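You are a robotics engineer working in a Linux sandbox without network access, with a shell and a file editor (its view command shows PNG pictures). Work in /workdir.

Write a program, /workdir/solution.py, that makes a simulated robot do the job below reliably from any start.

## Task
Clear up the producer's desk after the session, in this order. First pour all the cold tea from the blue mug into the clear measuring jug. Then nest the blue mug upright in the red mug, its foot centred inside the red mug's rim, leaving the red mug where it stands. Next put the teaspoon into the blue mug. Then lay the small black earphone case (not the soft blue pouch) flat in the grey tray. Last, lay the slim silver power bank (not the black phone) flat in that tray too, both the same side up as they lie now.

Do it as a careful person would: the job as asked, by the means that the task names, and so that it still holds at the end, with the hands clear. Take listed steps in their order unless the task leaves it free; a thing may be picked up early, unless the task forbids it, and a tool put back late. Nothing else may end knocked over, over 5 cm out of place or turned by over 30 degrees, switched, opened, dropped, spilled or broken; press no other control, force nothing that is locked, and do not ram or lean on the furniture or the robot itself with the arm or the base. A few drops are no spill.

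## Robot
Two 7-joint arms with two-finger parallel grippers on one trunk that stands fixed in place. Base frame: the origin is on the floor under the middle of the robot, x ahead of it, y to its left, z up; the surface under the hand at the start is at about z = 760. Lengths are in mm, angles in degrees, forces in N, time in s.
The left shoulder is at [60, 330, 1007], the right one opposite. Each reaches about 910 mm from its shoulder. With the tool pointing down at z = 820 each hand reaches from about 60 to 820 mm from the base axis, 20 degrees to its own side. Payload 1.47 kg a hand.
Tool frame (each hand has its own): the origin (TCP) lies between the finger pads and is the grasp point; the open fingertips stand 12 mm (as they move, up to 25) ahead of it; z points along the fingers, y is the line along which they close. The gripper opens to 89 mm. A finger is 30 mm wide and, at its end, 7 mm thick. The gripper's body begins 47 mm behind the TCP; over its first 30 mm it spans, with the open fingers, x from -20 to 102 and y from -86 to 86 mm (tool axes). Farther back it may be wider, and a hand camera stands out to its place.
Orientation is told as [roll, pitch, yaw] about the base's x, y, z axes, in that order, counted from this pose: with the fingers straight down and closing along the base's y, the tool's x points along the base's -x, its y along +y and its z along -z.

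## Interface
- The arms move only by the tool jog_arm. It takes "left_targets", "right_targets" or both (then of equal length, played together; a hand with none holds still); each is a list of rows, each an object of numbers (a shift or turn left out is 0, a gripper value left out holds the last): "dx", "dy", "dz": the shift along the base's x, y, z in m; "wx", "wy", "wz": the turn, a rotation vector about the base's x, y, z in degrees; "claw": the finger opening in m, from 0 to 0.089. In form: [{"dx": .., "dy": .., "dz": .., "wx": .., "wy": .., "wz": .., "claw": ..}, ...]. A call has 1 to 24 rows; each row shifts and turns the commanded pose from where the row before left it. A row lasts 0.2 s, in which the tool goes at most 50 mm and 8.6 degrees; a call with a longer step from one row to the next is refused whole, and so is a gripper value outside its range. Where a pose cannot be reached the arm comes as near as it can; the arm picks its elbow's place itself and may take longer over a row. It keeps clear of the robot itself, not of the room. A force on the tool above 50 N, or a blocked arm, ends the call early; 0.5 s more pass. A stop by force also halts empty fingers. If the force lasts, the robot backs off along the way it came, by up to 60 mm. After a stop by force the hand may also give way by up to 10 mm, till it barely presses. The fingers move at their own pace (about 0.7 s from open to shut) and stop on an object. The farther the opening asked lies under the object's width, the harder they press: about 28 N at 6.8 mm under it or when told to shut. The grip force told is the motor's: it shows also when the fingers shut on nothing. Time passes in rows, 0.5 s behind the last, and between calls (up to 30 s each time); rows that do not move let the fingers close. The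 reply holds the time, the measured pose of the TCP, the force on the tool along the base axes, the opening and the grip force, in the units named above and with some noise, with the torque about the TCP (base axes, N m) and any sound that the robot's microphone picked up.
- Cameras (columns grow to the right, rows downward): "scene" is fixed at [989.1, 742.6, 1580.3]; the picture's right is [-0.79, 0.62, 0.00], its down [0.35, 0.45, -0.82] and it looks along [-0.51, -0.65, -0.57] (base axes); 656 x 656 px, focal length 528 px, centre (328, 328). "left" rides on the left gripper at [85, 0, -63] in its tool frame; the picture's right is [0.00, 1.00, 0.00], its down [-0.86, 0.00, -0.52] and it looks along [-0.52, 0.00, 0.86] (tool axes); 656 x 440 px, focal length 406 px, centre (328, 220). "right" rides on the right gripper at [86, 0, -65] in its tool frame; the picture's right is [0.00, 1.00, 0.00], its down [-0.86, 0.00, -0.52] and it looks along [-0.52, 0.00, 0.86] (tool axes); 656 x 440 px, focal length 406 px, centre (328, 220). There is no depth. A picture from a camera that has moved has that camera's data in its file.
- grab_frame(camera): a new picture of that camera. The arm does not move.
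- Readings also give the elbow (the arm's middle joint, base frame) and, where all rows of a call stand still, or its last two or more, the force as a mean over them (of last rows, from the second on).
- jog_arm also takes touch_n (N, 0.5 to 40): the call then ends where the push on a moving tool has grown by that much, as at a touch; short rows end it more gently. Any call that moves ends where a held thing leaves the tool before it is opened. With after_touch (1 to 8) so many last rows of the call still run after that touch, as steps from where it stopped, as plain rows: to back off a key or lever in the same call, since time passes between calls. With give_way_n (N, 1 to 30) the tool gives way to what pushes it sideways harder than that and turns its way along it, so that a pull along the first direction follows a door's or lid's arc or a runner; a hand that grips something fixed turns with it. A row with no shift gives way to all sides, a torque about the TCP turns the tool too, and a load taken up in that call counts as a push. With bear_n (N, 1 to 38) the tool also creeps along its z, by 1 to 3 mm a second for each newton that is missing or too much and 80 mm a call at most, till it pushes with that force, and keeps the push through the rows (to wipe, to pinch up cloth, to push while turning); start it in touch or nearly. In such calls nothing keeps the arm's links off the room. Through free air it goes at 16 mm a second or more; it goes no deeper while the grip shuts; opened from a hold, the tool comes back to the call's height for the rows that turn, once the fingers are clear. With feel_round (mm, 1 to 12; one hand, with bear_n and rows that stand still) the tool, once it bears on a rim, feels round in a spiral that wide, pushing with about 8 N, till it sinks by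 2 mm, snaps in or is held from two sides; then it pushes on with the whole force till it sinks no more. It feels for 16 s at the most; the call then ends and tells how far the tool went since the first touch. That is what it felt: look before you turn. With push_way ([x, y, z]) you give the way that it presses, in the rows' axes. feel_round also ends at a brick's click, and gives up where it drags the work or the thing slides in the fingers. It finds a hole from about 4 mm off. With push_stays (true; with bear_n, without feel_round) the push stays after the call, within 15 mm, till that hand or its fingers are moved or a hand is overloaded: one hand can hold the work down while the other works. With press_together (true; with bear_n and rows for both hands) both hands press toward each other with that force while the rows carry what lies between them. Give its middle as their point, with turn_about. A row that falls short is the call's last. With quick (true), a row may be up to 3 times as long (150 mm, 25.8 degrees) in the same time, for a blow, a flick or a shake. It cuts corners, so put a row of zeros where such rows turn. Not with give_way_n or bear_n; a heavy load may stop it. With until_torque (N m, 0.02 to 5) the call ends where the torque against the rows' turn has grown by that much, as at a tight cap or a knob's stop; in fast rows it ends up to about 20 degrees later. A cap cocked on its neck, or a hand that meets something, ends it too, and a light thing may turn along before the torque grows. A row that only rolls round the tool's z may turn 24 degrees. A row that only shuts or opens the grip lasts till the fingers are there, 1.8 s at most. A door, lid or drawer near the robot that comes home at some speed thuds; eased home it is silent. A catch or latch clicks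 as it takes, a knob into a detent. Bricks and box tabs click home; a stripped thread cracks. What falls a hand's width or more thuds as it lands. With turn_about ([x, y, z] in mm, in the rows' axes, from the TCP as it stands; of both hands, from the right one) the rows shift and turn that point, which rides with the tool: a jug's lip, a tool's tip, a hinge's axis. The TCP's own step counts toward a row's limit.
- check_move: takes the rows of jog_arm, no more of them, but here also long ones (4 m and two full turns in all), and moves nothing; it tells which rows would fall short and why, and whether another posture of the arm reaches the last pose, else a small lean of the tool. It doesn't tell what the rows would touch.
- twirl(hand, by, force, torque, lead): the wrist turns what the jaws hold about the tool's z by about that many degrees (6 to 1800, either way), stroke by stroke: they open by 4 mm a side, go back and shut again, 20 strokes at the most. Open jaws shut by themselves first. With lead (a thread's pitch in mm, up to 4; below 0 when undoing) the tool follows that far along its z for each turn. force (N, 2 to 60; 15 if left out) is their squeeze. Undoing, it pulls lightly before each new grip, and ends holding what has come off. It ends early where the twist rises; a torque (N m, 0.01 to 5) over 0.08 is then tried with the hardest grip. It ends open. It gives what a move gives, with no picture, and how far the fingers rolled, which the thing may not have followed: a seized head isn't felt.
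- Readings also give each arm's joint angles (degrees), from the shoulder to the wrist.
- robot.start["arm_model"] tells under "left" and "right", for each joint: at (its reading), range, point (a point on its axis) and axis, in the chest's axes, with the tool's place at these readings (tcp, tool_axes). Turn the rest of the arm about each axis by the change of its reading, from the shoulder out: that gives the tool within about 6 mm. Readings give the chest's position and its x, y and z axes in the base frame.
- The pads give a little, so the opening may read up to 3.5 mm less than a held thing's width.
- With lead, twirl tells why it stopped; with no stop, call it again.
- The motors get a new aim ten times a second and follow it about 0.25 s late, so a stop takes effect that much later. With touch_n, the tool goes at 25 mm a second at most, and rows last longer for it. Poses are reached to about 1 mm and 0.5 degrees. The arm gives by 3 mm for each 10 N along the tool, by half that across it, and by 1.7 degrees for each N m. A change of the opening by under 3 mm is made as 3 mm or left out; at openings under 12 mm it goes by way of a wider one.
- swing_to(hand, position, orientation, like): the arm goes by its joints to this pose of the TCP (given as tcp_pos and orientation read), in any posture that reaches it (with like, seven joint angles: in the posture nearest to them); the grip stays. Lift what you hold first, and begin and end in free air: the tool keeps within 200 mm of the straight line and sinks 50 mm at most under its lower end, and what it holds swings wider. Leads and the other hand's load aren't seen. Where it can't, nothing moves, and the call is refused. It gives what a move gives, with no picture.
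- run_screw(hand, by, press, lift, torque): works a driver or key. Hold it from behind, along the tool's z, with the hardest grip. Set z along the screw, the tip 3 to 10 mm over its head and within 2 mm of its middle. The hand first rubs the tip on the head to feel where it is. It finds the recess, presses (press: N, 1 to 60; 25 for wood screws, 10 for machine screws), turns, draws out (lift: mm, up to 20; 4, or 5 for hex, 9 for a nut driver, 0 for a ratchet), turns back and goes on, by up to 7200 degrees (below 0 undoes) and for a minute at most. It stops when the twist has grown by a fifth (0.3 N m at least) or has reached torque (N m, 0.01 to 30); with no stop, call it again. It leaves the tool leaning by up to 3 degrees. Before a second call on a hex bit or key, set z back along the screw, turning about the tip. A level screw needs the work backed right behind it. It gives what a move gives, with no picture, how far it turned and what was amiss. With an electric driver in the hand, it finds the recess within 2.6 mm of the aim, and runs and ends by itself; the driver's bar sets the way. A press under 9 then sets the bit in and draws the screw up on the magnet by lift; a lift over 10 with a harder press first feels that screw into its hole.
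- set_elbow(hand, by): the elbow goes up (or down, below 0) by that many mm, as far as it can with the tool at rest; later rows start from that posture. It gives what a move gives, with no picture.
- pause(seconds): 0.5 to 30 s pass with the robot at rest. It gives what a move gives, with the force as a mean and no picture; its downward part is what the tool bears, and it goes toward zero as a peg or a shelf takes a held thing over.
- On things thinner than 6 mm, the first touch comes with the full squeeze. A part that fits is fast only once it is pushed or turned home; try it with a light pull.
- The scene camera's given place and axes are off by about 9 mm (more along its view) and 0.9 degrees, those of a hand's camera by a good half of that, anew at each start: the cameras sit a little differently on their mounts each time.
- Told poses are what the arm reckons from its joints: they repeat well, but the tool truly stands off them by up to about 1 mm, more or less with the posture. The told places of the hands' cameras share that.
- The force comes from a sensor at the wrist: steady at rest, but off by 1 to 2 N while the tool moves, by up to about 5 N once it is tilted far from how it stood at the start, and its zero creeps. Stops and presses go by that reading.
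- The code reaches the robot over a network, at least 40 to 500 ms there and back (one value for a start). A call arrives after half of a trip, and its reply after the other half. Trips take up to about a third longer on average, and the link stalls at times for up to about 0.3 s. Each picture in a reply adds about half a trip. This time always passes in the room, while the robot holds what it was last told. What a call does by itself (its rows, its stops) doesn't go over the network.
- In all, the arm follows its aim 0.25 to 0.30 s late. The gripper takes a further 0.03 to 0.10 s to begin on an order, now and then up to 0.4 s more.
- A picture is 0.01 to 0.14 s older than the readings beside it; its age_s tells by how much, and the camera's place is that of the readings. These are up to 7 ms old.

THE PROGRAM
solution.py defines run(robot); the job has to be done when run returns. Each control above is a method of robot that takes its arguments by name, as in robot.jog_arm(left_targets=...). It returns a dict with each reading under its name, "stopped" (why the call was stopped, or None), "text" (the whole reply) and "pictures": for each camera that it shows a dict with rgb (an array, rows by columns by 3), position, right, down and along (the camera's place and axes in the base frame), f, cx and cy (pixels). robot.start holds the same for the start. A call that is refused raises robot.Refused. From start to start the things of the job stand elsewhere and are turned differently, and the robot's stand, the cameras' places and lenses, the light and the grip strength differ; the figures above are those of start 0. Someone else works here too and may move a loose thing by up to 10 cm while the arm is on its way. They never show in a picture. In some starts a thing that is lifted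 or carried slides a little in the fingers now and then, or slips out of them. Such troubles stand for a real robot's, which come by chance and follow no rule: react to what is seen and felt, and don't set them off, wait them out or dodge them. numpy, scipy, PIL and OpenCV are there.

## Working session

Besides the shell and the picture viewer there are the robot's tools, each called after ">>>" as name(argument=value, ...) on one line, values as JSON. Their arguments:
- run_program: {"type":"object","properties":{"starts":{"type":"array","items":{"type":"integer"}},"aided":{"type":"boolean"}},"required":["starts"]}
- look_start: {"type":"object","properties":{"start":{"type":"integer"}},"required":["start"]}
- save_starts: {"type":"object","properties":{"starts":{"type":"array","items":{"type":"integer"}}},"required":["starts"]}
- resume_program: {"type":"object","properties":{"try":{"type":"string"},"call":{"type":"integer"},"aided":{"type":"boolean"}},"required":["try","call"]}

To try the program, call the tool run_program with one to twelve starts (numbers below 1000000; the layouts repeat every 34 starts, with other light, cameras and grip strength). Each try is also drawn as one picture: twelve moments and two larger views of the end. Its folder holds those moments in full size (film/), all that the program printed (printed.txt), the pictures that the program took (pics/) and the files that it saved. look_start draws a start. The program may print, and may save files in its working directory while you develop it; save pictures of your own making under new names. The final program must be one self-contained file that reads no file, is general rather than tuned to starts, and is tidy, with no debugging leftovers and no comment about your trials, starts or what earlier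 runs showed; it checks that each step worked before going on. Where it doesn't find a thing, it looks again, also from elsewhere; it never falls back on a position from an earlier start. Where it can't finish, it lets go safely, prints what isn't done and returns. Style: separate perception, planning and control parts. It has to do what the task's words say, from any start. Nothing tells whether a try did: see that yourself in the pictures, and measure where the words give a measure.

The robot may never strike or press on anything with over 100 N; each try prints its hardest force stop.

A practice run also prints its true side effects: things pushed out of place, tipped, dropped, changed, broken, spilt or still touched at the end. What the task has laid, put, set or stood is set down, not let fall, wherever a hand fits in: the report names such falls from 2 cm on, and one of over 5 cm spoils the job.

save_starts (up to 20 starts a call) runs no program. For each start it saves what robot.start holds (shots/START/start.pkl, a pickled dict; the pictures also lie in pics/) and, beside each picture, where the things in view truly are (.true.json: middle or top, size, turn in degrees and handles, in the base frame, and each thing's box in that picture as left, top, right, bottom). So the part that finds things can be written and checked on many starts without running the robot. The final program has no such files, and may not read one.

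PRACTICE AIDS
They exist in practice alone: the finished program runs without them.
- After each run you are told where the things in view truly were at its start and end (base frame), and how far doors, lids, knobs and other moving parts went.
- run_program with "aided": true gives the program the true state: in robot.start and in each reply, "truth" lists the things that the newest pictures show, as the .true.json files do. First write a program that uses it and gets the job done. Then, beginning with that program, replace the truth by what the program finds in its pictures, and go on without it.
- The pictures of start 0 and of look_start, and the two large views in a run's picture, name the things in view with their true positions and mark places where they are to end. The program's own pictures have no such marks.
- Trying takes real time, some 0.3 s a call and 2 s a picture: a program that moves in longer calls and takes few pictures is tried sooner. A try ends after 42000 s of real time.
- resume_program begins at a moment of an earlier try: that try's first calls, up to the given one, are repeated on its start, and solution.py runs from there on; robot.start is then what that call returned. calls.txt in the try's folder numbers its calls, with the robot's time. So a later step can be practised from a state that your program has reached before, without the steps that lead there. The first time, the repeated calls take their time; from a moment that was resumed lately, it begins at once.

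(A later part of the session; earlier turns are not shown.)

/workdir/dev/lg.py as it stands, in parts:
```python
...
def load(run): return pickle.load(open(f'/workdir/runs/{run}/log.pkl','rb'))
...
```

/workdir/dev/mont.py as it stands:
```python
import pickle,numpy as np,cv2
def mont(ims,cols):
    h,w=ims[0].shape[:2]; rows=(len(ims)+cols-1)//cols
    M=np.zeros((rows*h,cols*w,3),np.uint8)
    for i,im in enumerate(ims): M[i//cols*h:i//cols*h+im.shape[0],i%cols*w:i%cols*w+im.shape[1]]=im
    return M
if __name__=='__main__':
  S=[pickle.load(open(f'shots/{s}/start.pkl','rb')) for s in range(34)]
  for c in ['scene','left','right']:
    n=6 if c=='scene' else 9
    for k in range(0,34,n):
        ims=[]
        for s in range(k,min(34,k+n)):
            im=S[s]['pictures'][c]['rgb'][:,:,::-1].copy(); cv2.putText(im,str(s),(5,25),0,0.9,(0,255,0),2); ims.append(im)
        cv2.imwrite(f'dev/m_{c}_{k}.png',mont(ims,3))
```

>>> run_program(starts=[2,3,4,5,6,7,8,9,10,11,12,13], aided=true)

```text
start 2: the program ran to its end; ended at 683 s after 385 calls; force stops 0; side effects: none; picture: runs/010_start2/film.png
truly, at the start (base frame, mm): mug middle [425.0, -307.0, 807.0], turned -55.0 degrees; measuring jug middle [496.0, -547.0, 832.0], turned 2.0 degrees; mug middle [716.0, -105.0, 807.0], turned 175.0 degrees; teaspoon middle [433.0, -189.0, 767.0], turned -168.0 degrees; earphone case middle [442.0, 354.0, 809.0], turned 107.0 degrees; drive tray top [430.0, -20.0, 763.0], turned -90.0 degrees; slim power bank middle [743.0, 43.0, 766.0], turned 177.0 degrees
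truly, at the end (base frame, mm): mug middle [723.0, -124.0, 895.0], turned -113.0 degrees; measuring jug middle [495.0, -547.0, 832.0], turned 2.0 degrees; mug middle [716.0, -105.0, 807.0], turned 176.0 degrees; teaspoon middle [433.0, -189.0, 767.0], turned -168.0 degrees; earphone case middle [442.0, 354.0, 809.0], turned 107.0 degrees; drive tray top [430.0, -20.0, 763.0], turned -90.0 degrees; slim power bank middle [743.0, 43.0, 766.0], turned 177.0 degrees; soft pouch middle [437.0, 476.0, 809.0]; right light bar middle [862.0, -542.0, 1091.0], turned -90.0 degrees; padded laptop sleeve middle [415.0, 447.0, 777.0], turned -89.0 degrees
truly, parts that move: microphone preamp gain knob turns from 0 (shut) to 270 (open) degrees: -0 at the start, -0 to -0 on the way, -0 at the end; microphone preamp low cut selector turns from 0 (shut) to 120 (open) degrees: -0 at the start, -0 to -0 on the way, -0 at the end; microphone preamp pad switch turns from -7 (shut) to 7 (open) degrees: -7 at the start, -7 to -7 on the way, -7 at the end; headphone amplifier singer level knob turns from 0 (shut) to 270 (open) degrees: -0 at the start, -0 to -0 on the way, -0 at the end; headphone amplifier drums level knob turns from 0 (shut) to 270 (open) degrees: -0 at the start, -0 to -0 on the way, -0 at the end; headphone amplifier guest level knob turns from 0 (shut) to 270 (open) degrees: -0 at the start, -0 to -0 on the way, -0 at the end; power panel mains switch turns from -7 (shut) to 7 (open) degrees: 7 at the start, 7 to 7 on the way, 7 at the end; right light bar power key slides from 0 (shut) to 3 (open) mm: -0 at the start, -0 to -0 on the way, -0 at the end
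  in hand blue mug [ 4.4  2.4 -1. ] yaw 1 tilt 7 0 call 90
  in hand blue mug [-0.4 -0.4 -0.1] yaw 1 tilt 7 0 call 94
Setback: the blue mug is not where it was expected
Setback: the blue mug is not to be seen
Setback: the blue mug is not to be seen
Setback: the blue mug is not to be seen
Setback: the blue mug is not to be seen
Not done: pouring the tea and nesting the mugs; putting the teaspoon into the blue mug; laying the earphone case in the tray; laying the power bank in the tray
  steps [52, 385] cpu 5

start 3: the program ran to its end; ended at 335 s after 215 calls; force stops 0; side effects: none; picture: runs/010_start3/film.png
truly, at the start (base frame, mm): mug middle [395.0, -440.0, 807.0], turned -4.0 degrees; measuring jug middle [718.0, -428.0, 832.0], turned 155.0 degrees; mug middle [661.0, -242.0, 807.0], turned 85.0 degrees; teaspoon middle [451.0, -311.0, 767.0], turned -131.0 degrees; earphone case middle [472.0, 361.0, 809.0], turned -112.0 degrees; drive tray top [480.0, -20.0, 763.0], turned -90.0 degrees; slim power bank middle [623.0, -93.0, 766.0], turned 8.0 degrees
truly, at the end (base frame, mm): mug middle [645.0, -249.0, 898.0], turned 142.0 degrees; measuring jug middle [718.0, -428.0, 832.0], turned 155.0 degrees; mug middle [661.0, -242.0, 807.0], turned 85.0 degrees; teaspoon middle [677.0, -262.0, 921.0], turned 175.0 degrees; earphone case middle [481.0, -81.0, 779.0], turned 180.0 degrees; drive tray top [480.0, -20.0, 763.0], turned -90.0 degrees; slim power bank middle [480.0, 25.0, 770.0], turned 0.0 degrees; soft pouch middle [487.0, 476.0, 809.0]; padded laptop sleeve middle [465.0, 447.0, 777.0], turned -89.0 degrees
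truly, parts that move: left light bar power key slides from 0 (shut) to 3 (open) mm: -0 at the start, -0 to -0 on the way, -0 at the end; headphone amplifier singer level knob turns from 0 (shut) to 270 (open) degrees: -0 at the start, -0 to -0 on the way, -0 at the end; headphone amplifier drums level knob turns from 0 (shut) to 270 (open) degrees: -0 at the start, -0 to -0 on the way, -0 at the end; microphone preamp gain knob turns from 0 (shut) to 270 (open) degrees: -0 at the start, -0 to -0 on the way, -0 at the end; microphone preamp low cut selector turns from 0 (shut) to 120 (open) degrees: -0 at the start, -0 to -0 on the way, -0 at the end; microphone preamp pad switch turns from -7 (shut) to 7 (open) degrees: -7 at the start, -7 to -7 on the way, -7 at the end; headphone amplifier guest level knob turns from 0 (shut) to 270 (open) degrees: -0 at the start, -0 to -0 on the way, -0 at the end
The desk is cleared.
  steps [52, 109, 146, 179, 215] cpu 4

start 4: the program ran to its end; ended at 634 s after 388 calls; force stops 0; side effects: none; picture: runs/010_start4/film.png
truly, at the start (base frame, mm): mug middle [477.0, -362.0, 807.0], turned 59.0 degrees; measuring jug middle [688.0, -256.0, 832.0], turned -96.0 degrees; mug middle [634.0, -74.0, 807.0], turned -85.0 degrees; teaspoon middle [301.0, -80.0, 767.0], turned -80.0 degrees; earphone case middle [312.0, 460.0, 809.0], turned -13.0 degrees; drive tray top [430.0, 80.0, 763.0], turned -90.0 degrees; slim power bank middle [700.0, 102.0, 766.0], turned -3.0 degrees
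truly, at the end (base frame, mm): mug middle [611.0, -52.0, 894.0], turned 154.0 degrees; measuring jug middle [688.0, -256.0, 832.0], turned -96.0 degrees; mug middle [634.0, -74.0, 807.0], turned -85.0 degrees; teaspoon middle [301.0, -80.0, 767.0], turned -80.0 degrees; earphone case middle [312.0, 460.0, 809.0], turned -13.0 degrees; drive tray top [430.0, 80.0, 763.0], turned -90.0 degrees; slim power bank middle [700.0, 102.0, 766.0], turned -3.0 degrees; right light bar middle [862.0, -442.0, 1091.0], turned -90.0 degrees; soft pouch middle [437.0, 576.0, 809.0]; mobile phone middle [425.0, 269.0, 764.0], turned -93.0 degrees; microphone preamp low cut selector middle [786.0, -529.0, 875.0], turned to -0.0 degrees (shut 0.0, open 120.0); padded laptop sleeve middle [415.0, 547.0, 777.0], turned -89.0 degrees
truly, parts that move: microphone preamp low cut selector turns from 0 (shut) to 120 (open) degrees: -0 at the start, -0 to -0 on the way, -0 at the end; headphone amplifier drums level knob turns from 0 (shut) to 270 (open) degrees: -0 at the start, -0 to -0 on the way, -0 at the end; headphone amplifier singer level knob turns from 0 (shut) to 270 (open) degrees: -0 at the start, -0 to -0 on the way, -0 at the end; headphone amplifier guest level knob turns from 0 (shut) to 270 (open) degrees: -0 at the start, -0 to -0 on the way, -0 at the end; right light bar power key slides from 0 (shut) to 3 (open) mm: -0 at the start, -0 to -0 on the way, -0 at the end; microphone preamp gain knob turns from 0 (shut) to 270 (open) degrees: -0 at the start, -0 to -0 on the way, -0 at the end; left light bar power key slides from 0 (shut) to 3 (open) mm: -0 at the start, -0 to -0 on the way, -0 at the end; microphone preamp pad switch turns from -7 (shut) to 7 (open)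 degrees: -7 at the start, -7 to -7 on the way, -7 at the end
  in hand blue mug [-0.9 -0.8 -5.4] yaw -7 tilt 4 0 call 61
  in hand blue mug [ 1.3  1.3 -9.1] yaw -7 tilt 6 0 call 76
  in hand blue mug [ 0.  -0.6  0.7] yaw -7 tilt 6 0 call 80
Setback: the blue mug is not where it was expected
Setback: the blue mug is not to be seen
Setback: the blue mug is not to be seen
Setback: the blue mug is not to be seen
Setback: the blue mug is not to be seen
Not done: pouring the tea and nesting the mugs; putting the teaspoon into the blue mug; laying the earphone case in the tray; laying the power bank in the tray
  steps [36, 388] cpu 6

start 5: the program ran to its end; ended at 314 s after 204 calls; force stops 0; side effects: none; picture: runs/010_start5/film.png
truly, at the start (base frame, mm): mug middle [516.0, -365.0, 807.0], turned 126.0 degrees; measuring jug middle [722.0, -301.0, 832.0], turned 62.0 degrees; mug middle [526.0, -156.0, 807.0], turned -71.0 degrees; teaspoon middle [387.0, -159.0, 767.0], turned 42.0 degrees; earphone case middle [429.0, 469.0, 809.0], turned -9.0 degrees; drive tray top [480.0, 80.0, 763.0], turned -90.0 degrees; slim power bank middle [713.0, -53.0, 766.0], turned -148.0 degrees
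truly, at the end (base frame, mm): mug middle [502.0, -137.0, 898.0], turned 172.0 degrees; measuring jug middle [722.0, -301.0, 832.0], turned 62.0 degrees; mug middle [526.0, -156.0, 807.0], turned -71.0 degrees; teaspoon middle [536.0, -135.0, 921.0], turned -167.0 degrees; earphone case middle [480.0, 21.0, 779.0], turned -180.0 degrees; drive tray top [480.0, 80.0, 763.0], turned -90.0 degrees; slim power bank middle [481.0, 136.0, 770.0], turned -180.0 degrees; right light bar middle [912.0, -442.0, 1091.0], turned -90.0 degrees; soft pouch middle [487.0, 576.0, 809.0]; right light bar power key middle [894.0, -442.0, 960.0], slid to -0.0 (shut 0.0, open 3.0); mobile phone middle [475.0, 269.0, 764.0], turned -93.0 degrees; padded laptop sleeve middle [465.0, 547.0, 777.0], turned -89.0 degrees
truly, parts that move: right light bar power key slides from 0 (shut) to 3 (open) mm: -0 at the start, -0 to -0 on the way, -0 at the end; headphone amplifier drums level knob turns from 0 (shut) to 270 (open) degrees: -0 at the start, -0 to -0 on the way, -0 at the end; headphone amplifier guest level knob turns from 0 (shut) to 270 (open) degrees: -0 at the start, -0 to -0 on the way, -0 at the end; microphone preamp gain knob turns from 0 (shut) to 270 (open) degrees: -0 at the start, -0 to -0 on the way, -0 at the end; microphone preamp low cut selector turns from 0 (shut) to 120 (open) degrees: -0 at the start, -0 to -0 on the way, -0 at the end; headphone amplifier singer level knob turns from 0 (shut) to 270 (open) degrees: -0 at the start, -0 to -0 on the way, -0 at the end; keyboard tray slides from 0 (shut) to 170 (open) mm: 0 at the start, 0 to 0 on the way, 0 at the end
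  check 90 left hand would fall short: row 2, 3, 4, 5, 6 (row 2: the arm would meet the other arm; short by 102.0 mm and 24.0 degrees; another posture of the arm
  in hand earphone case [ 0.2  0.9 -6.9] yaw 0 tilt 1 0 call 153
The desk is cleared.
  steps [36, 86, 128, 167, 204] cpu 4

start 6: the program ran to its end; ended at 321 s after 208 calls; force stops 0; side effects: none; picture: runs/010_start6/film.png
truly, at the start (base frame, mm): mug middle [373.0, -307.0, 807.0], turned -136.0 degrees; measuring jug middle [576.0, -391.0, 832.0], turned -78.0 degrees; mug middle [572.0, -92.0, 807.0], turned 168.0 degrees; teaspoon middle [382.0, -183.0, 767.0], turned -155.0 degrees; earphone case middle [387.0, 454.0, 809.0], turned -152.0 degrees; drive tray top [430.0, 80.0, 763.0], turned -90.0 degrees; slim power bank middle [571.0, 62.0, 766.0], turned 121.0 degrees; drive tray middle [430.0, 80.0, 772.0], turned -90.0 degrees
truly, at the end (base frame, mm): mug middle [573.0, -89.0, 898.0], turned 157.0 degrees; measuring jug middle [576.0, -391.0, 832.0], turned -78.0 degrees; mug middle [572.0, -92.0, 807.0], turned 168.0 degrees; teaspoon middle [606.0, -92.0, 921.0], turned -168.0 degrees; earphone case middle [431.0, 19.0, 779.0], turned -180.0 degrees; drive tray top [430.0, 80.0, 763.0], turned -90.0 degrees; slim power bank middle [431.0, 126.0, 770.0], turned 0.0 degrees; soft pouch middle [437.0, 576.0, 809.0]; microphone preamp gain knob middle [801.0, -471.0, 875.0], turned to -0.0 degrees (shut 0.0, open 270.0); mobile phone middle [425.0, 269.0, 764.0], turned -93.0 degrees; microphone preamp low cut selector middle [786.0, -529.0, 875.0], turned to -0.0 degrees (shut 0.0, open 120.0); padded laptop sleeve middle [415.0, 547.0, 777.0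], turned -89.0 degrees
truly, parts that move: right light bar power key slides from 0 (shut) to 3 (open) mm: -0 at the start, -0 to -0 on the way, -0 at the end; microphone preamp gain knob turns from 0 (shut) to 270 (open) degrees: -0 at the start, -0 to -0 on the way, -0 at the end; microphone preamp low cut selector turns from 0 (shut) to 120 (open) degrees: -0 at the start, -0 to -0 on the way, -0 at the end; headphone amplifier singer level knob turns from 0 (shut) to 270 (open) degrees: -0 at the start, -0 to -0 on the way, -0 at the end; headphone amplifier drums level knob turns from 0 (shut) to 270 (open) degrees: -0 at the start, -0 to -0 on the way, -0 at the end; headphone amplifier guest level knob turns from 0 (shut) to 270 (open) degrees: -0 at the start, -0 to -0 on the way, -0 at the end; microphone preamp pad switch turns from -7 (shut) to 7 (open) degrees: -7 at the start, -7 to -7 on the way, -7 at the end
  in hand blue mug [ 0.8  0.5 -0.9] yaw -2 tilt 3 0 call 74
  in hand blue mug [ 0.4 -0.   0.4] yaw -2 tilt 3 0 call 78
The desk is cleared.
  steps [39, 91, 134, 172, 208] cpu 3

start 7: the program ran to its end; ended at 545 s after 382 calls; force stops 0; side effects: none; picture: runs/010_start7/film.png
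truly, at the start (base frame, mm): mug middle [511.0, -413.0, 807.0], turned -89.0 degrees; measuring jug middle [671.0, -359.0, 832.0], turned -113.0 degrees; mug middle [718.0, -86.0, 807.0], turned -58.0 degrees; teaspoon middle [461.0, -103.0, 767.0], turned 170.0 degrees; earphone case middle [407.0, 458.0, 809.0], turned -45.0 degrees; drive tray top [530.0, 80.0, 763.0], turned -90.0 degrees; slim power bank middle [680.0, 63.0, 766.0], turned 170.0 degrees
truly, at the end (base frame, mm): mug middle [701.0, -89.0, 897.0], turned -111.0 degrees; measuring jug middle [671.0, -359.0, 832.0], turned -113.0 degrees; mug middle [719.0, -86.0, 807.0], turned -58.0 degrees; teaspoon middle [616.0, -143.0, 768.0], turned 180.0 degrees; earphone case middle [407.0, 458.0, 809.0], turned -45.0 degrees; drive tray top [530.0, 80.0, 763.0], turned -90.0 degrees; slim power bank middle [680.0, 63.0, 766.0], turned 170.0 degrees; soft pouch middle [537.0, 576.0, 809.0]; mobile phone middle [525.0, 269.0, 764.0], turned -93.0 degrees
truly, parts that move: right light bar power key slides from 0 (shut) to 3 (open) mm: -0 at the start, -0 to -0 on the way, -0 at the end; microphone preamp low cut selector turns from 0 (shut) to 120 (open) degrees: -0 at the start, -0 to -0 on the way, -0 at the end; microphone preamp pad switch turns from -7 (shut) to 7 (open) degrees: -7 at the start, -7 to -7 on the way, -7 at the end; microphone preamp gain knob turns from 0 (shut) to 270 (open) degrees: -0 at the start, -0 to -0 on the way, -0 at the end; headphone amplifier drums level knob turns from 0 (shut) to 270 (open) degrees: -0 at the start, -0 to -0 on the way, -0 at the end; headphone amplifier guest level knob turns from 0 (shut) to 270 (open) degrees: -0 at the start, -0 to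 -0 on the way, -0 at the end; headphone amplifier singer level knob turns from 0 (shut) to 270 (open) degrees: -0 at the start, -0 to -0 on the way, -0 at the end; microphone preamp phantom power switch turns from -7 (shut) to 7 (open) degrees: -7 at the start, -7 to -7 on the way, -7 at the end
  in hand blue mug [ 2.6  2.  -2.4] yaw 3 tilt 6 0 call 71
  in hand blue mug [ 0.1 -0.2 -0.4] yaw 3 tilt 6 0 call 75
  stop 111 stopped in row 6 (right hand): the held thing left the tool; the commanded pose is now the measured one
Setback: the teaspoon left the fingers
Setback: the teaspoon is not to be seen
Setback: the teaspoon is not to be seen
Setback: the teaspoon is not to be seen
Setback: the teaspoon is not to be seen
Not done: putting the teaspoon into the blue mug; laying the earphone case in the tray; laying the power bank in the tray
  steps [33, 89, 382] cpu 5

start 8: the program ran to its end; ended at 334 s after 227 calls; force stops 0; side effects: water jug tipped; water jug was pushed out of place; picture: runs/010_start8/film.png
truly, at the start (base frame, mm): mug middle [497.0, -487.0, 807.0], turned -5.0 degrees; measuring jug middle [567.0, -319.0, 832.0], turned 176.0 degrees; mug middle [730.0, -306.0, 807.0], turned -79.0 degrees; teaspoon middle [378.0, -305.0, 767.0], turned -124.0 degrees; earphone case middle [353.0, 419.0, 809.0], turned -94.0 degrees; drive tray top [480.0, -20.0, 763.0], turned -90.0 degrees; slim power bank middle [737.0, -95.0, 766.0], turned 110.0 degrees; drive tray middle [480.0, -20.0, 772.0], turned -90.0 degrees
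truly, at the end (base frame, mm): mug middle [736.0, -297.0, 902.0], turned -31.0 degrees; measuring jug middle [612.0, -277.0, 852.0], turned 132.0 degrees; mug middle [754.0, -302.0, 807.0], turned -87.0 degrees; teaspoon middle [741.0, -288.0, 925.0], turned 173.0 degrees; earphone case middle [479.0, -80.0, 779.0], turned 180.0 degrees; drive tray top [480.0, -20.0, 763.0], turned -90.0 degrees; slim power bank middle [480.0, 35.0, 770.0], turned -180.0 degrees; soft pouch middle [487.0, 476.0, 809.0]; padded laptop sleeve middle [465.0, 447.0, 777.0], turned -89.0 degrees
truly, parts that move: microphone preamp gain knob turns from 0 (shut) to 270 (open) degrees: -0 at the start, -0 to -0 on the way, -0 at the end; microphone preamp low cut selector turns from 0 (shut) to 120 (open) degrees: -0 at the start, -0 to -0 on the way, -0 at the end; microphone preamp pad switch turns from -7 (shut) to 7 (open) degrees: -7 at the start, -7 to -7 on the way, -7 at the end; headphone amplifier singer level knob turns from 0 (shut) to 270 (open) degrees: -0 at the start, -0 to -0 on the way, -0 at the end; headphone amplifier drums level knob turns from 0 (shut) to 270 (open) degrees: -0 at the start, -0 to -0 on the way, -0 at the end; headphone amplifier guest level knob turns from 0 (shut) to 270 (open) degrees: -0 at the start, -0 to -0 on the way, -0 at the end
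  TRUTH moved measuring jug [ 580. -320.  760.] -> [ 614. -305.  778.] yaw 176 166 tilt 25 call 96 jog_arm
  in hand blue mug [-2.7  1.5 -0.3] yaw 1 tilt 4 0 call 98
  TRUTH moved measuring jug [ 614. -304.  778.] -> [ 632. -295.  780.] yaw 166 147 tilt 36 call 99 jog_arm
  TRUTH moved red mug [ 726. -287.  760.] -> [ 753. -283.  760.] yaw -79 -88 tilt 0 call 99 jog_arm
  TRUTH moved measuring jug [ 632. -295.  780.] -> [ 622. -288.  780.] yaw 148 139 tilt 44 call 101 jog_arm
  TRUTH moved measuring jug [ 622. -293.  780.] -> [ 622. -289.  780.] yaw 141 136 tilt 44 call 107 jog_arm
  TRUTH moved blue mug [ 726. -286.  855.] -> [ 719. -287.  855.] yaw -32 -32 tilt 0 call 153 jog_arm
The desk is cleared.
  steps [55, 120, 160, 193, 227] cpu 4

start 9: the program ran to its end; ended at 330 s after 203 calls; force stops 0; side effects: none; picture: runs/010_start9/film.png
truly, at the start (base frame, mm): mug middle [556.0, -265.0, 807.0], turned -98.0 degrees; measuring jug middle [725.0, -523.0, 832.0], turned -94.0 degrees; mug middle [729.0, -285.0, 807.0], turned -97.0 degrees; teaspoon middle [452.0, -313.0, 767.0], turned 109.0 degrees; earphone case middle [396.0, 414.0, 809.0], turned -172.0 degrees; drive tray top [530.0, 30.0, 763.0], turned -90.0 degrees; slim power bank middle [681.0, 43.0, 766.0], turned 82.0 degrees; drive tray middle [530.0, 30.0, 772.0], turned -90.0 degrees
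truly, at the end (base frame, mm): mug middle [719.0, -281.0, 899.0], turned -129.0 degrees; measuring jug middle [725.0, -523.0, 832.0], turned -94.0 degrees; mug middle [729.0, -285.0, 807.0], turned -97.0 degrees; teaspoon middle [745.0, -266.0, 919.0], turned 175.0 degrees; earphone case middle [530.0, -31.0, 779.0], turned 0.0 degrees; drive tray top [530.0, 30.0, 763.0], turned -90.0 degrees; slim power bank middle [531.0, 76.0, 770.0], turned 0.0 degrees; soft pouch middle [537.0, 526.0, 809.0]; padded laptop sleeve middle [515.0, 497.0, 777.0], turned -89.0 degrees
truly, parts that move: microphone preamp gain knob turns from 0 (shut) to 270 (open) degrees: -0 at the start, -0 to -0 on the way, -0 at the end; headphone amplifier singer level knob turns from 0 (shut) to 270 (open) degrees: -0 at the start, -0 to -0 on the way, -0 at the end; headphone amplifier drums level knob turns from 0 (shut) to 270 (open) degrees: -0 at the start, -0 to -0 on the way, -0 at the end; headphone amplifier guest level knob turns from 0 (shut) to 270 (open) degrees: -0 at the start, -0 to -0 on the way, -0 at the end
  TRUTH moved earphone case [396. 414. 794.] -> [405. 443. 794.] yaw -82 -83 tilt 0 call 132 jog_arm
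Setback: the earphone case is not where it was expected
The desk is cleared.
  steps [30, 78, 120, 172, 203] cpu 4

start 10: the program ran to its end; ended at 377 s after 220 calls; force stops 0; side effects: none; picture: runs/010_start10/film.png
truly, at the start (base frame, mm): mug middle [445.0, -504.0, 807.0], turned -54.0 degrees; measuring jug middle [668.0, -370.0, 832.0], turned 138.0 degrees; mug middle [620.0, -141.0, 807.0], turned 139.0 degrees; teaspoon middle [343.0, -266.0, 767.0], turned 178.0 degrees; earphone case middle [329.0, 369.0, 809.0], turned 103.0 degrees; drive tray top [430.0, -20.0, 763.0], turned -90.0 degrees; slim power bank middle [645.0, -32.0, 766.0], turned -96.0 degrees; drive tray middle [430.0, -20.0, 772.0], turned -90.0 degrees; mobile phone middle [425.0, 169.0, 764.0], turned -93.0 degrees
truly, at the end (base frame, mm): mug middle [644.0, -140.0, 901.0], turned 50.0 degrees; measuring jug middle [668.0, -370.0, 832.0], turned 138.0 degrees; mug middle [620.0, -142.0, 807.0], turned 139.0 degrees; teaspoon middle [639.0, -154.0, 917.0], turned -180.0 degrees; earphone case middle [428.0, -82.0, 779.0], turned -1.0 degrees; drive tray top [430.0, -20.0, 763.0], turned -90.0 degrees; slim power bank middle [431.0, 27.0, 770.0], turned 0.0 degrees; soft pouch middle [437.0, 476.0, 809.0]; right light bar middle [862.0, -542.0, 1091.0], turned -90.0 degrees; padded laptop sleeve middle [415.0, 447.0, 777.0], turned -89.0 degrees
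truly, parts that move: headphone amplifier singer level knob turns from 0 (shut) to 270 (open) degrees: -0 at the start, -0 to -0 on the way, -0 at the end; headphone amplifier drums level knob turns from 0 (shut) to 270 (open) degrees: -0 at the start, -0 to -0 on the way, -0 at the end; headphone amplifier guest level knob turns from 0 (shut) to 270 (open) degrees: -0 at the start, -0 to -0 on the way, -0 at the end; right light bar power key slides from 0 (shut) to 3 (open) mm: -0 at the start, -0 to -0 on the way, -0 at the end; microphone preamp gain knob turns from 0 (shut) to 270 (open) degrees: -0 at the start, -0 to -0 on the way, -0 at the end; microphone preamp low cut selector turns from 0 (shut) to 120 (open) degrees: -0 at the start, -0 to -0 on the way, -0 at the end; microphone preamp pad switch turns from -7 (shut) to 7 (open) degrees: -7 at the start, -7 to -7 on the way, -7 at the end
  in hand blue mug [3.6 0.6 1.5] yaw -1 tilt 5 0 call 91
  in hand blue mug [0.5 0.2 0. ] yaw -1 tilt 5 0 call 95
  TRUTH moved teaspoon [ 643. -152.  912.] -> [ 639. -154.  910.] yaw -176 -180 tilt 65 call 145 jog_arm
The desk is cleared.
  steps [52, 109, 150, 186, 220] cpu 4

start 11: the program ran to its end; ended at 372 s after 238 calls; force stops 0; side effects: none; picture: runs/010_start11/film.png
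truly, at the start (base frame, mm): mug middle [412.0, -383.0, 807.0], turned 99.0 degrees; measuring jug middle [680.0, -435.0, 832.0], turned -74.0 degrees; mug middle [609.0, -98.0, 807.0], turned -11.0 degrees; teaspoon middle [335.0, -77.0, 767.0], turned 177.0 degrees; earphone case middle [393.0, 456.0, 809.0], turned -139.0 degrees; drive tray top [430.0, 80.0, 763.0], turned -90.0 degrees; slim power bank middle [750.0, 99.0, 766.0], turned -179.0 degrees
truly, at the end (base frame, mm): mug middle [596.0, -77.0, 899.0], turned 75.0 degrees; measuring jug middle [680.0, -435.0, 832.0], turned -74.0 degrees; mug middle [609.0, -98.0, 807.0], turned -11.0 degrees; teaspoon middle [614.0, -90.0, 922.0], turned -166.0 degrees; earphone case middle [430.0, 19.0, 779.0], turned 180.0 degrees; drive tray top [430.0, 79.0, 763.0], turned -90.0 degrees; slim power bank middle [430.0, 135.0, 770.0], turned 180.0 degrees; right light bar middle [862.0, -442.0, 1091.0], turned -90.0 degrees; right light bar power key middle [844.0, -442.0, 960.0], slid to -0.0 (shut 0.0, open 3.0); soft pouch middle [437.0, 576.0, 809.0]; mobile phone middle [425.0, 269.0, 764.0], turned -93.0 degrees; microphone preamp low cut selector middle [786.0, -529.0, 875.0], turned to -0.0 degrees (shut 0.0, open 120.0); padded laptop sleeve middle [415.0, 547.0, 777.0], turned -89.0 degrees
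truly, parts that move: right light bar power key slides from 0 (shut) to 3 (open) mm: -0 at the start, -0 to -0 on the way, -0 at the end; microphone preamp gain knob turns from 0 (shut) to 270 (open) degrees: -0 at the start, -0 to -0 on the way, -0 at the end; microphone preamp low cut selector turns from 0 (shut) to 120 (open) degrees: -0 at the start, -0 to -0 on the way, -0 at the end; headphone amplifier drums level knob turns from 0 (shut) to 270 (open) degrees: -0 at the start, -0 to -0 on the way, -0 at the end; headphone amplifier guest level knob turns from 0 (shut) to 270 (open) degrees: -0 at the start, -0 to -0 on the way, -0 at the end; headphone amplifier singer level knob turns from 0 (shut) to 270 (open) degrees: -0 at the start, -0 to -0 on the way, -0 at the end; microphone preamp pad switch turns from -7 (shut) to 7 (open) degrees: -7 at the start, -7 to -7 on the way, -7 at the end; wide screen power key slides from 0 (shut) to 3 (open) mm: -0 at the start, -0 to -0 on the way, -0 at the end
  in hand blue mug [ 1.5  1.4 -5.9] yaw 6 tilt 2 0 call 71
  in hand teaspoon [-0.4 -0.8 -0. ] yaw 0 tilt 50 46 call 115
  in hand earphone case [ 0.5  0.5 -9.9] yaw 0 tilt 0 0 call 155
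Setback: the earphone case did not come to rest as expected
  in hand earphone case [ 0.5 -0.3 -6.9] yaw 0 tilt 0 0 call 192
The desk is cleared.
  steps [36, 88, 130, 204, 238] cpu 4

start 12: the program ran to its end; ended at 455 s after 251 calls; force stops 0; side effects: none; picture: runs/010_start12/film.png
truly, at the start (base frame, mm): mug middle [418.0, -295.0, 807.0], turned 123.0 degrees; measuring jug middle [741.0, -444.0, 832.0], turned 7.0 degrees; mug middle [618.0, -109.0, 807.0], turned -108.0 degrees; teaspoon middle [380.0, -133.0, 767.0], turned 26.0 degrees; earphone case middle [444.0, 458.0, 809.0], turned -150.0 degrees; drive tray top [480.0, 80.0, 763.0], turned -90.0 degrees; slim power bank middle [693.0, 52.0, 766.0], turned 146.0 degrees
truly, at the end (base frame, mm): mug middle [611.0, -105.0, 898.0], turned -135.0 degrees; measuring jug middle [741.0, -444.0, 832.0], turned 7.0 degrees; mug middle [618.0, -109.0, 807.0], turned -108.0 degrees; teaspoon middle [638.0, -99.0, 920.0], turned 156.0 degrees; earphone case middle [480.0, 19.0, 779.0], turned 180.0 degrees; drive tray top [480.0, 80.0, 763.0], turned -90.0 degrees; slim power bank middle [481.0, 125.0, 770.0], turned -180.0 degrees; right light bar middle [912.0, -442.0, 1091.0], turned -90.0 degrees; soft pouch middle [487.0, 576.0, 809.0]; mobile phone middle [475.0, 269.0, 764.0], turned -93.0 degrees; padded laptop sleeve middle [465.0, 547.0, 777.0], turned -89.0 degrees
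truly, parts that move: right light bar power key slides from 0 (shut) to 3 (open) mm: -0 at the start, -0 to -0 on the way, -0 at the end; headphone amplifier singer level knob turns from 0 (shut) to 270 (open) degrees: -0 at the start, -0 to -0 on the way, -0 at the end; headphone amplifier drums level knob turns from 0 (shut) to 270 (open) degrees: -0 at the start, -0 to -0 on the way, -0 at the end; microphone preamp gain knob turns from 0 (shut) to 270 (open) degrees: -0 at the start, -0 to -0 on the way, -0 at the end; headphone amplifier guest level knob turns from 0 (shut) to 270 (open) degrees: -0 at the start, -0 to -0 on the way, -0 at the end; microphone preamp pad switch turns from -7 (shut) to 7 (open) degrees: -7 at the start, -7 to -7 on the way, -7 at the end; microphone preamp low cut selector turns from 0 (shut) to 120 (open) degrees: -0 at the start, -0 to -0 on the way, -0 at the end; upper screen power key slides from 0 (shut) to 3 (open) mm: -0 at the start, -0 to -0 on the way, -0 at the end
  stop 47 stopped in row 5 (right hand): the held thing left the tool; the commanded pose is now the measured one
Setback: the blue mug left the fingers
  in hand blue mug [-0.8 -0.6 -2.4] yaw 4 tilt 2 0 call 69
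  in hand power bank [ 0.4 -0.2 -6.5] yaw 0 tilt 9 0 call 203
Setback: the power bank did not come to rest as expected
  in hand power bank [-0.1 -1.  -4.8] yaw 0 tilt 3 0 call 240
The desk is cleared.
  steps [33, 101, 143, 180, 251] cpu 5

start 13: the program ran to its end; ended at 313 s after 205 calls; force stops 0; side effects: none; picture: runs/010_start13/film.png
truly, at the start (base frame, mm): mug middle [438.0, -383.0, 807.0], turned 150.0 degrees; measuring jug middle [762.0, -568.0, 832.0], turned 77.0 degrees; mug middle [652.0, -255.0, 807.0], turned 139.0 degrees; teaspoon middle [450.0, -250.0, 767.0], turned 0.0 degrees; earphone case middle [342.0, 483.0, 809.0], turned -9.0 degrees; drive tray top [480.0, -70.0, 763.0], turned -90.0 degrees; slim power bank middle [721.0, -88.0, 766.0], turned -77.0 degrees; mobile phone middle [475.0, 119.0, 764.0], turned -93.0 degrees; drive tray middle [480.0, -70.0, 772.0], turned -90.0 degrees
truly, at the end (base frame, mm): mug middle [655.0, -282.0, 899.0], turned -129.0 degrees; measuring jug middle [762.0, -568.0, 832.0], turned 77.0 degrees; mug middle [652.0, -255.0, 807.0], turned 139.0 degrees; teaspoon middle [671.0, -254.0, 919.0], turned -108.0 degrees; earphone case middle [480.0, -19.0, 779.0], turned -180.0 degrees; drive tray top [480.0, -70.0, 763.0], turned -90.0 degrees; slim power bank middle [480.0, -125.0, 770.0], turned 0.0 degrees; soft pouch middle [487.0, 426.0, 809.0]; padded laptop sleeve middle [465.0, 397.0, 777.0], turned -89.0 degrees
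truly, parts that move: microphone preamp gain knob turns from 0 (shut) to 270 (open) degrees: -0 at the start, -0 to -0 on the way, -0 at the end; microphone preamp low cut selector turns from 0 (shut) to 120 (open) degrees: -0 at the start, -0 to -0 on the way, -0 at the end; headphone amplifier singer level knob turns from 0 (shut) to 270 (open) degrees: -0 at the start, -0 to -0 on the way, -0 at the end; microphone preamp pad switch turns from -7 (shut) to 7 (open) degrees: -7 at the start, -7 to -7 on the way, -7 at the end; headphone amplifier guest level knob turns from 0 (shut) to 270 (open) degrees: -0 at the start, -0 to -0 on the way, -0 at the end; headphone amplifier drums level knob turns from 0 (shut) to 270 (open) degrees: -0 at the start, -0 to -0 on the way, -0 at the end
  in hand blue mug [ 0.8  2.4 -1.3] yaw 0 tilt 1 0 call 68
The desk is cleared.
  steps [45, 98, 136, 172, 205] cpu 3
```

```bash
cd /workdir && cat > dev/track.py <<'E'
import sys; sys.path.insert(0,'dev')
from lg import *
from scipy.spatial.transform import Rotation as Rot
np.set_printoptions(precision=1,suppress=True,linewidth=170)
def track(run,name,a,b,side='right'):
    for e in load(run):
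        if not(a<=e['n']<=b) or e['name'] in('grab_frame','check_move'): continue
        r=e['r']; T=[t for t in r.get('truth') or [] if t['name']==name and 'centre' in t]
        R=Rot.from_euler('xyz',r[side+'_orientation'],degrees=True).as_matrix()@np.diag([-1,1,-1]); p=np.array(r[side+'_tcp_pos'])
        if T:
            t=T[0]; print(e['n'],e['name'][:3],len(e['kw'].get(side+'_targets',[])),r['time_s'],p,'rel',R.T@(t['centre']-p),'tilt',t['tilt'],'yaw',t['yaw'],t['foot_top_z'],'gap',r[side+'_finger_gap'],r[side+'_finger_force'],'Tq',R.T@r[side+'_torque']*1000,'T' if r['stopped'] else '')
if __name__=='__main__': track(sys.argv[1],sys.argv[2],int(sys.argv[3]),int(sys.argv[4]),*sys.argv[5:])
E
python dev/track.py 010_start2 mug 68 107; echo; python dev/track.py 010_start4 mug 52 93
```

```text
68 pau 0 117.0 [ 415.1 -291.1  832.2] rel [-26.2  12.6   9.7] tilt 0 yaw -55.0 [760.0, 855.0] gap 78.7 28.2 Tq [-40.  102.1  44.4] 
69 jog 5 118.8 [ 414.3 -291.4  877.7] rel [-26.3  12.3  10.2] tilt 0 yaw -55.0 [805.0, 900.0] gap 78.7 28.0 Tq [-55.8  33.3  44.5] 
71 jog 9 122.1 [ 414.9 -291.   997.1] rel [-26.8  12.8  10.3] tilt 0 yaw -55.0 [925.0, 1020.0] gap 78.7 27.9 Tq [-30.1  70.9  39.6] 
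72 jog 19 126.8 [ 426.5 -353.2 1003.6] rel [-26.9  12.8   9.6] tilt 0 yaw -131.0 [932.0, 1027.0] gap 78.7 27.7 Tq [-11.   11.3  43. ] 
73 jog 19 131.4 [ 439.8 -415.6 1075.2] rel [-26.5  13.    9.4] tilt 1 yaw 153.0 [1003.0, 1099.0] gap 78.7 28.0 Tq [  8.  -25.5  19.6] 
74 pau 0 132.7 [ 439.7 -415.5 1075. ] rel [-26.3  12.9   9.4] tilt 1 yaw 153.0 [1003.0, 1099.0] gap 78.7 27.2 Tq [15.5  9.1 26. ] 
77 jog 21 138.8 [ 459.2 -595.5 1016.4] rel [-26.2  13.    9.9] tilt 0 yaw -117.0 [944.0, 1039.0] gap 78.7 27.8 Tq [-8.3 28.3 45.1] 
78 jog 3 140.2 [ 458.9 -596.3  995.7] rel [-27.1  12.7   9.6] tilt 1 yaw -117.0 [923.0, 1019.0] gap 78.7 27.8 Tq [-7.9 30.9 59. ] 
79 jog 12 143.6 [ 455.7 -601.7  996.6] rel [-26.4  13.1   9.7] tilt 30 yaw -117.0 [915.0, 1055.0] gap 78.7 27.7 Tq [ 67.8 115.   55.6] 
80 jog 23 149.1 [ 461.4 -591.6  966.5] rel [-23.3  11.8  13.7] tilt 67 yaw -116.0 [901.0, 1046.0] gap 78.4 27.7 Tq [89.9 88.4 60.1] 
81 jog 23 154.5 [ 474.7 -565.2 1000.1] rel [-23.8  12.6  14.5] tilt 110 yaw 61.0 [953.0, 1097.0] gap 78.4 28.1 Tq [ 60.2 -11.3  75.2] 
82 pau 0 158.4 [ 474.3 -565.5 1000. ] rel [-23.6  12.9  14.2] tilt 110 yaw 61.0 [953.0, 1097.0] gap 78.4 27.9 Tq [92.3 26.9 75.2] 
83 jog 15 162.3 [ 457.4 -598.   970.2] rel [-23.5  12.7  14.3] tilt 52 yaw -116.0 [893.0, 1046.0] gap 78.4 28.2 Tq [80.3 69.9 40.7] 
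84 jog 15 166.2 [ 458.2 -596.5  996.2] rel [-23.3  12.5  14.8] tilt 7 yaw -117.0 [915.0, 1026.0] gap 78.4 28.5 Tq [ 30.9 -13.2  51.7] 
86 jog 1 167.6 [ 458.7 -596.  1004.5] rel [-23.1  11.8  14. ] tilt 7 yaw -116.0 [924.0, 1034.0] gap 78.4 28.6 Tq [ 1.3 21.8 53.1] 
87 jog 17 172.7 [ 615.3 -146.6 1004.9] rel [-22.6  12.4  13.5] tilt 7 yaw -116.0 [924.0, 1035.0] gap 78.4 27.7 Tq [-8.7 28.5 44.8] 
88 jog 2 173.9 [ 613.7 -147.   984.4] rel [-23.1  11.9  13.7] tilt 7 yaw -116.0 [904.0, 1015.0] gap 78.4 27.9 Tq [-44.9  31.8  53.6] 
89 pau 0 175.3 [ 613.8 -147.   985. ] rel [-22.9  11.8  13.4] tilt 7 yaw -116.0 [904.0, 1015.0] gap 78.4 27.9 Tq [-4.7  6.4 35.2] 
92 jog 6 178.3 [ 663.2 -132.2  946.2] rel [-22.9  12.6  13.7] tilt 7 yaw -116.0 [865.0, 977.0] gap 78.4 27.9 Tq [11.2 -0.2 35.7] 
93 pau 0 179.7 [ 662.9 -132.2  946.1] rel [-23.3  12.4  13.2] tilt 7 yaw -116.0 [865.0, 977.0] gap 78.4 28.4 Tq [-6.5 18.8 47. ] 
95 jog 7 182.4 [ 731.5 -108.9  946. ] rel [-22.8  11.9  13.5] tilt 7 yaw -116.0 [866.0, 977.0] gap 78.4 27.5 Tq [-12.9  18.8  54.6] 
96 jog 1 183.5 [ 731.6 -108.7  945.9] rel [-22.8  12.   13.4] tilt 7 yaw -116.0 [866.0, 977.0] gap 78.4 28.1 Tq [-4.   9.3 49. ] 
97 jog 3 185.0 [ 729.1 -102.2  931.7] rel [-22.1  11.9  13.6] tilt 7 yaw -116.0 [851.0, 962.0] gap 78.4 27.8 Tq [-13.6 -15.7  40.9] 
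98 jog 19 187.9 [ 729.1 -102.   926.7] rel [-22.2  12.2  13.5] tilt 7 yaw -116.0 [846.0, 958.0] gap 78.4 28.1 Tq [ -6.5 -12.4  46.9] T
99 jog 1 188.9 [ 729.5 -101.7  932.4] rel [-23.   12.3  13.7] tilt 7 yaw -116.0 [852.0, 963.0] gap 78.4 27.8 Tq [-11.2   6.6  42.8] 
100 jog 2 190.2 [ 731.9 -109.1  932.1] rel [-23.   11.6  13.5] tilt 7 yaw -116.0 [852.0, 962.0] gap 78.4 27.9 Tq [-17.4   6.1  50.6] 
101 jog 19 193.6 [ 731.3 -109.   924.7] rel [-22.3  11.8  13.6] tilt 7 yaw -116.0 [844.0, 955.0] gap 78.4 28.0 Tq [-10.    9.2  56.7] T
102 jog 2 194.8 [ 731.7 -109.6  931.4] rel [-23.2  12.1  13.8] tilt 7 yaw -116.0 [851.0, 962.0] gap 78.4 27.9 Tq [  3.6 -19.2  54.9] 
103 jog 1 196.1 [ 730.7 -106.2  931.8] rel [-22.7  11.6  13.3] tilt 7 yaw -116.0 [851.0, 963.0] gap 78.4 28.1 Tq [16.9 15.7 53.6] 
104 jog 19 199.8 [ 730.6 -107.   923.3] rel [-23.   11.8  13.7] tilt 7 yaw -116.0 [843.0, 954.0] gap 78.4 27.3 Tq [-83.8 -38.   20.8] T
105 jog 1 201.2 [ 731.  -106.6  924.1] rel [-28.8  14.   13.8] tilt 16 yaw -113.0 [830.0, 959.0] gap 88.8 0.0 Tq [-29.9  -9.6  40.2] 
106 jog 7 204.2 [ 730.5 -105.5  994.6] rel [-74.2  15.1  67.7] tilt 16 yaw -113.0 [830.0, 959.0] gap 88.8 0.0 Tq [ 8.8  9.4 33.7] 
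107 pau 0 205.6 [ 730.6 -105.5  994.9] rel [-74.4  15.   67.9] tilt 16 yaw -113.0 [830.0, 959.0] gap 88.8 0.0 Tq [ 8.8  9.4 33.7] 

52 jog 1 78.5 [ 466.6 -378.4  893.5] rel [-65.8 -14.1  57.7] tilt 0 yaw 59.0 [760.0, 855.0] gap 89.0 0.0 Tq [26.7 58.3  9.4] 
53 jog 16 82.5 [ 466.5 -378.6  833.1] rel [-27.2 -14.2  11.2] tilt 0 yaw 59.0 [760.0, 855.0] gap 89.0 0.1 Tq [35.1 48.5  3.5] 
54 jog 1 83.6 [ 466.6 -378.5  833.8] rel [-27.1 -13.1  10.9] tilt 0 yaw 59.0 [760.0, 855.0] gap 78.4 28.3 Tq [178.7 193.9  32.8] 
55 pau 0 84.8 [ 466.4 -378.5  833.8] rel [-27.1 -13.3  10.9] tilt 0 yaw 59.0 [760.0, 855.0] gap 78.4 27.8 Tq [143.5 -87.4  55.5] 
56 jog 5 86.6 [ 466.7 -378.6  878.1] rel [-26.7 -12.8  11.7] tilt 0 yaw 59.0 [804.0, 899.0] gap 78.4 28.1 Tq [ 1.8 72.8  1.6] 
58 jog 8 89.3 [ 466.5 -378.4  978.7] rel [-28.1 -13.   13.8] tilt 2 yaw 54.0 [900.0, 1000.0] gap 77.4 28.0 Tq [-0.1 82.5  0.1] 
59 jog 14 92.9 [ 559.6 -189.8 1074.6] rel [-29.2 -13.4  16.7] tilt 4 yaw 106.0 [990.0, 1095.0] gap 77.1 28.0 Tq [ 36.1 -52.2  -8.7] 
60 pau 0 94.2 [ 559.9 -190.5 1074.2] rel [-29.4 -13.9  16. ] tilt 4 yaw 106.0 [990.0, 1095.0] gap 77.1 28.1 Tq [ 64.4 -82.1 -10.9] 
63 jog 9 97.4 [ 669.9 -192.2 1022.9] rel [-32.  -14.1  21.4] tilt 6 yaw 107.0 [932.0, 1040.0] gap 77.4 28.2 Tq [ 23.4 -66.9 -19.5] 
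64 jog 3 98.8 [ 669.  -192.7 1003.2] rel [-34.3 -13.7  23.6] tilt 7 yaw 106.0 [908.0, 1018.0] gap 77.4 28.1 Tq [ 33.2 -61.3 -11.6] 
65 jog 13 102.1 [ 668.4 -188.1 1003.4] rel [-33.6 -14.1  23.3] tilt 26 yaw 106.0 [909.0, 1046.0] gap 77.4 28.3 Tq [ 47.8 -74.1 -45. ] 
66 jog 23 107.5 [ 673.4 -203.4  969.5] rel [-33.3 -14.   23.6] tilt 68 yaw 96.0 [900.0, 1048.0] gap 77.4 28.3 Tq [  68.4 -261.6  -67.8] 
67 jog 23 112.9 [ 685.6 -230.2  997.8] rel [-33.1 -14.   23.6] tilt 110 yaw -50.0 [955.0, 1106.0] gap 77.4 28.3 Tq [ -95.  -317.9  -40.1] 
68 pau 0 116.6 [ 685.6 -230.2  997.5] rel [-34.  -13.4  23.5] tilt 110 yaw -50.0 [955.0, 1105.0] gap 77.4 28.4 Tq [-110.1 -316.6  -32. ] 
69 jog 15 120.4 [ 670.6 -195.7  974.2] rel [-33.8 -13.8  24.2] tilt 53 yaw 102.0 [891.0, 1044.0] gap 77.4 28.3 Tq [ 105.7 -170.5  -51.4] 
70 jog 15 124.1 [ 668.7 -191.7 1004.1] rel [-33.8 -13.8  24. ] tilt 6 yaw 106.0 [910.0, 1019.0] gap 77.4 27.9 Tq [ 15.5 -44.5 -13.2] 
72 jog 2 125.6 [ 668.5 -191.9 1024.5] rel [-33.4 -14.   23.6] tilt 6 yaw 106.0 [930.0, 1039.0] gap 77.4 27.9 Tq [ 39.6 -61.3 -19.3] 
73 jog 10 128.4 [ 517.1 -110.  1024.7] rel [-33.4 -13.7  23.7] tilt 7 yaw 154.0 [930.0, 1040.0] gap 77.4 27.9 Tq [263.7  19.    0.7] 
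74 jog 3 129.8 [ 518.  -110.5  985.4] rel [-33.5 -14.6  23.3] tilt 6 yaw 154.0 [891.0, 1000.0] gap 77.4 28.0 Tq [229.9 -16.   -3.4] 
75 pau 0 131.1 [ 517.9 -110.3  985.3] rel [-34.1 -14.4  24. ] tilt 6 yaw 154.0 [891.0, 1000.0] gap 77.4 28.1 Tq [200.4  29.   -1.9] 
78 jog 6 133.6 [566.2 -87.  961.5] rel [-33.9 -14.2  23.2] tilt 6 yaw 154.0 [867.0, 976.0] gap 77.4 28.2 Tq [243.7  33.   -4.9] 
79 pau 0 134.9 [566.  -86.9 960.6] rel [-33.8 -14.   23.4] tilt 6 yaw 154.0 [866.0, 976.0] gap 77.4 27.8 Tq [236.8  28.6 -10.6] 
81 jog 7 137.4 [631.3 -54.4 960.9] rel [-34.1 -14.6  23.6] tilt 6 yaw 154.0 [866.0, 976.0] gap 77.4 28.0 Tq [250.1  33.  -12.5] 
82 jog 1 138.3 [631.5 -54.5 961. ] rel [-33.5 -14.3  24.1] tilt 6 yaw 154.0 [866.0, 976.0] gap 77.4 28.2 Tq [250.1  33.  -12.5] 
83 jog 3 139.7 [627.2 -46.9 946. ] rel [-34.2 -14.1  23.5] tilt 6 yaw 154.0 [851.0, 961.0] gap 77.4 27.9 Tq [280.3  14.6  -0.3] 
84 jog 1 140.7 [628.5 -47.9 946.6] rel [-33.2 -14.7  23.9] tilt 6 yaw 154.0 [852.0, 961.0] gap 77.4 28.2 Tq [223.5  24.3  -8.7] 
85 jog 20 143.0 [628.2 -47.  943.7] rel [-34.1 -14.1  23.2] tilt 6 yaw 154.0 [849.0, 958.0] gap 77.4 28.2 Tq [263.8  17.6  -1. ] T
86 jog 1 144.0 [628. -47. 946.] rel [-34.2 -14.1  23.5] tilt 6 yaw 154.0 [851.0, 961.0] gap 77.4 27.0 Tq [206.6   5.6  -9.4] 
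87 jog 2 145.9 [629.9 -54.1 947.1] rel [-33.6 -13.7  24.1] tilt 7 yaw 154.0 [852.0, 962.0] gap 77.4 28.3 Tq [264.   41.3   1.3] 
88 jog 1 146.9 [631.8 -54.6 945.5] rel [-33.4 -14.6  23.6] tilt 6 yaw 154.0 [851.0, 960.0] gap 77.4 28.3 Tq [240.1  19.7  -7.8] 
89 jog 18 150.0 [632.  -54.7 939.6] rel [-33.9 -13.9  23.3] tilt 6 yaw 154.0 [845.0, 954.0] gap 77.4 27.9 Tq [212.9   6.9 -17.5] T
90 jog 1 152.0 [632.1 -54.6 939.5] rel [-42.9 -11.6  23.4] tilt 23 yaw 154.0 [825.0, 962.0] gap 89.0 0.1 Tq [213.7  33.6  -3.8] 
91 jog 7 154.2 [ 632.2  -55.4 1011.5] rel [-88.9 -12.4  78.8] tilt 23 yaw 154.0 [825.0, 962.0] gap 89.0 0.1 Tq [243.4  11.   -5. ] 
92 pau 0 155.4 [ 632.1  -55.4 1011.1] rel [-88.6 -12.4  78.6] tilt 23 yaw 154.0 [825.0, 962.0] gap 89.0 0.1 Tq [243.7  33.3  -4.8] 
```

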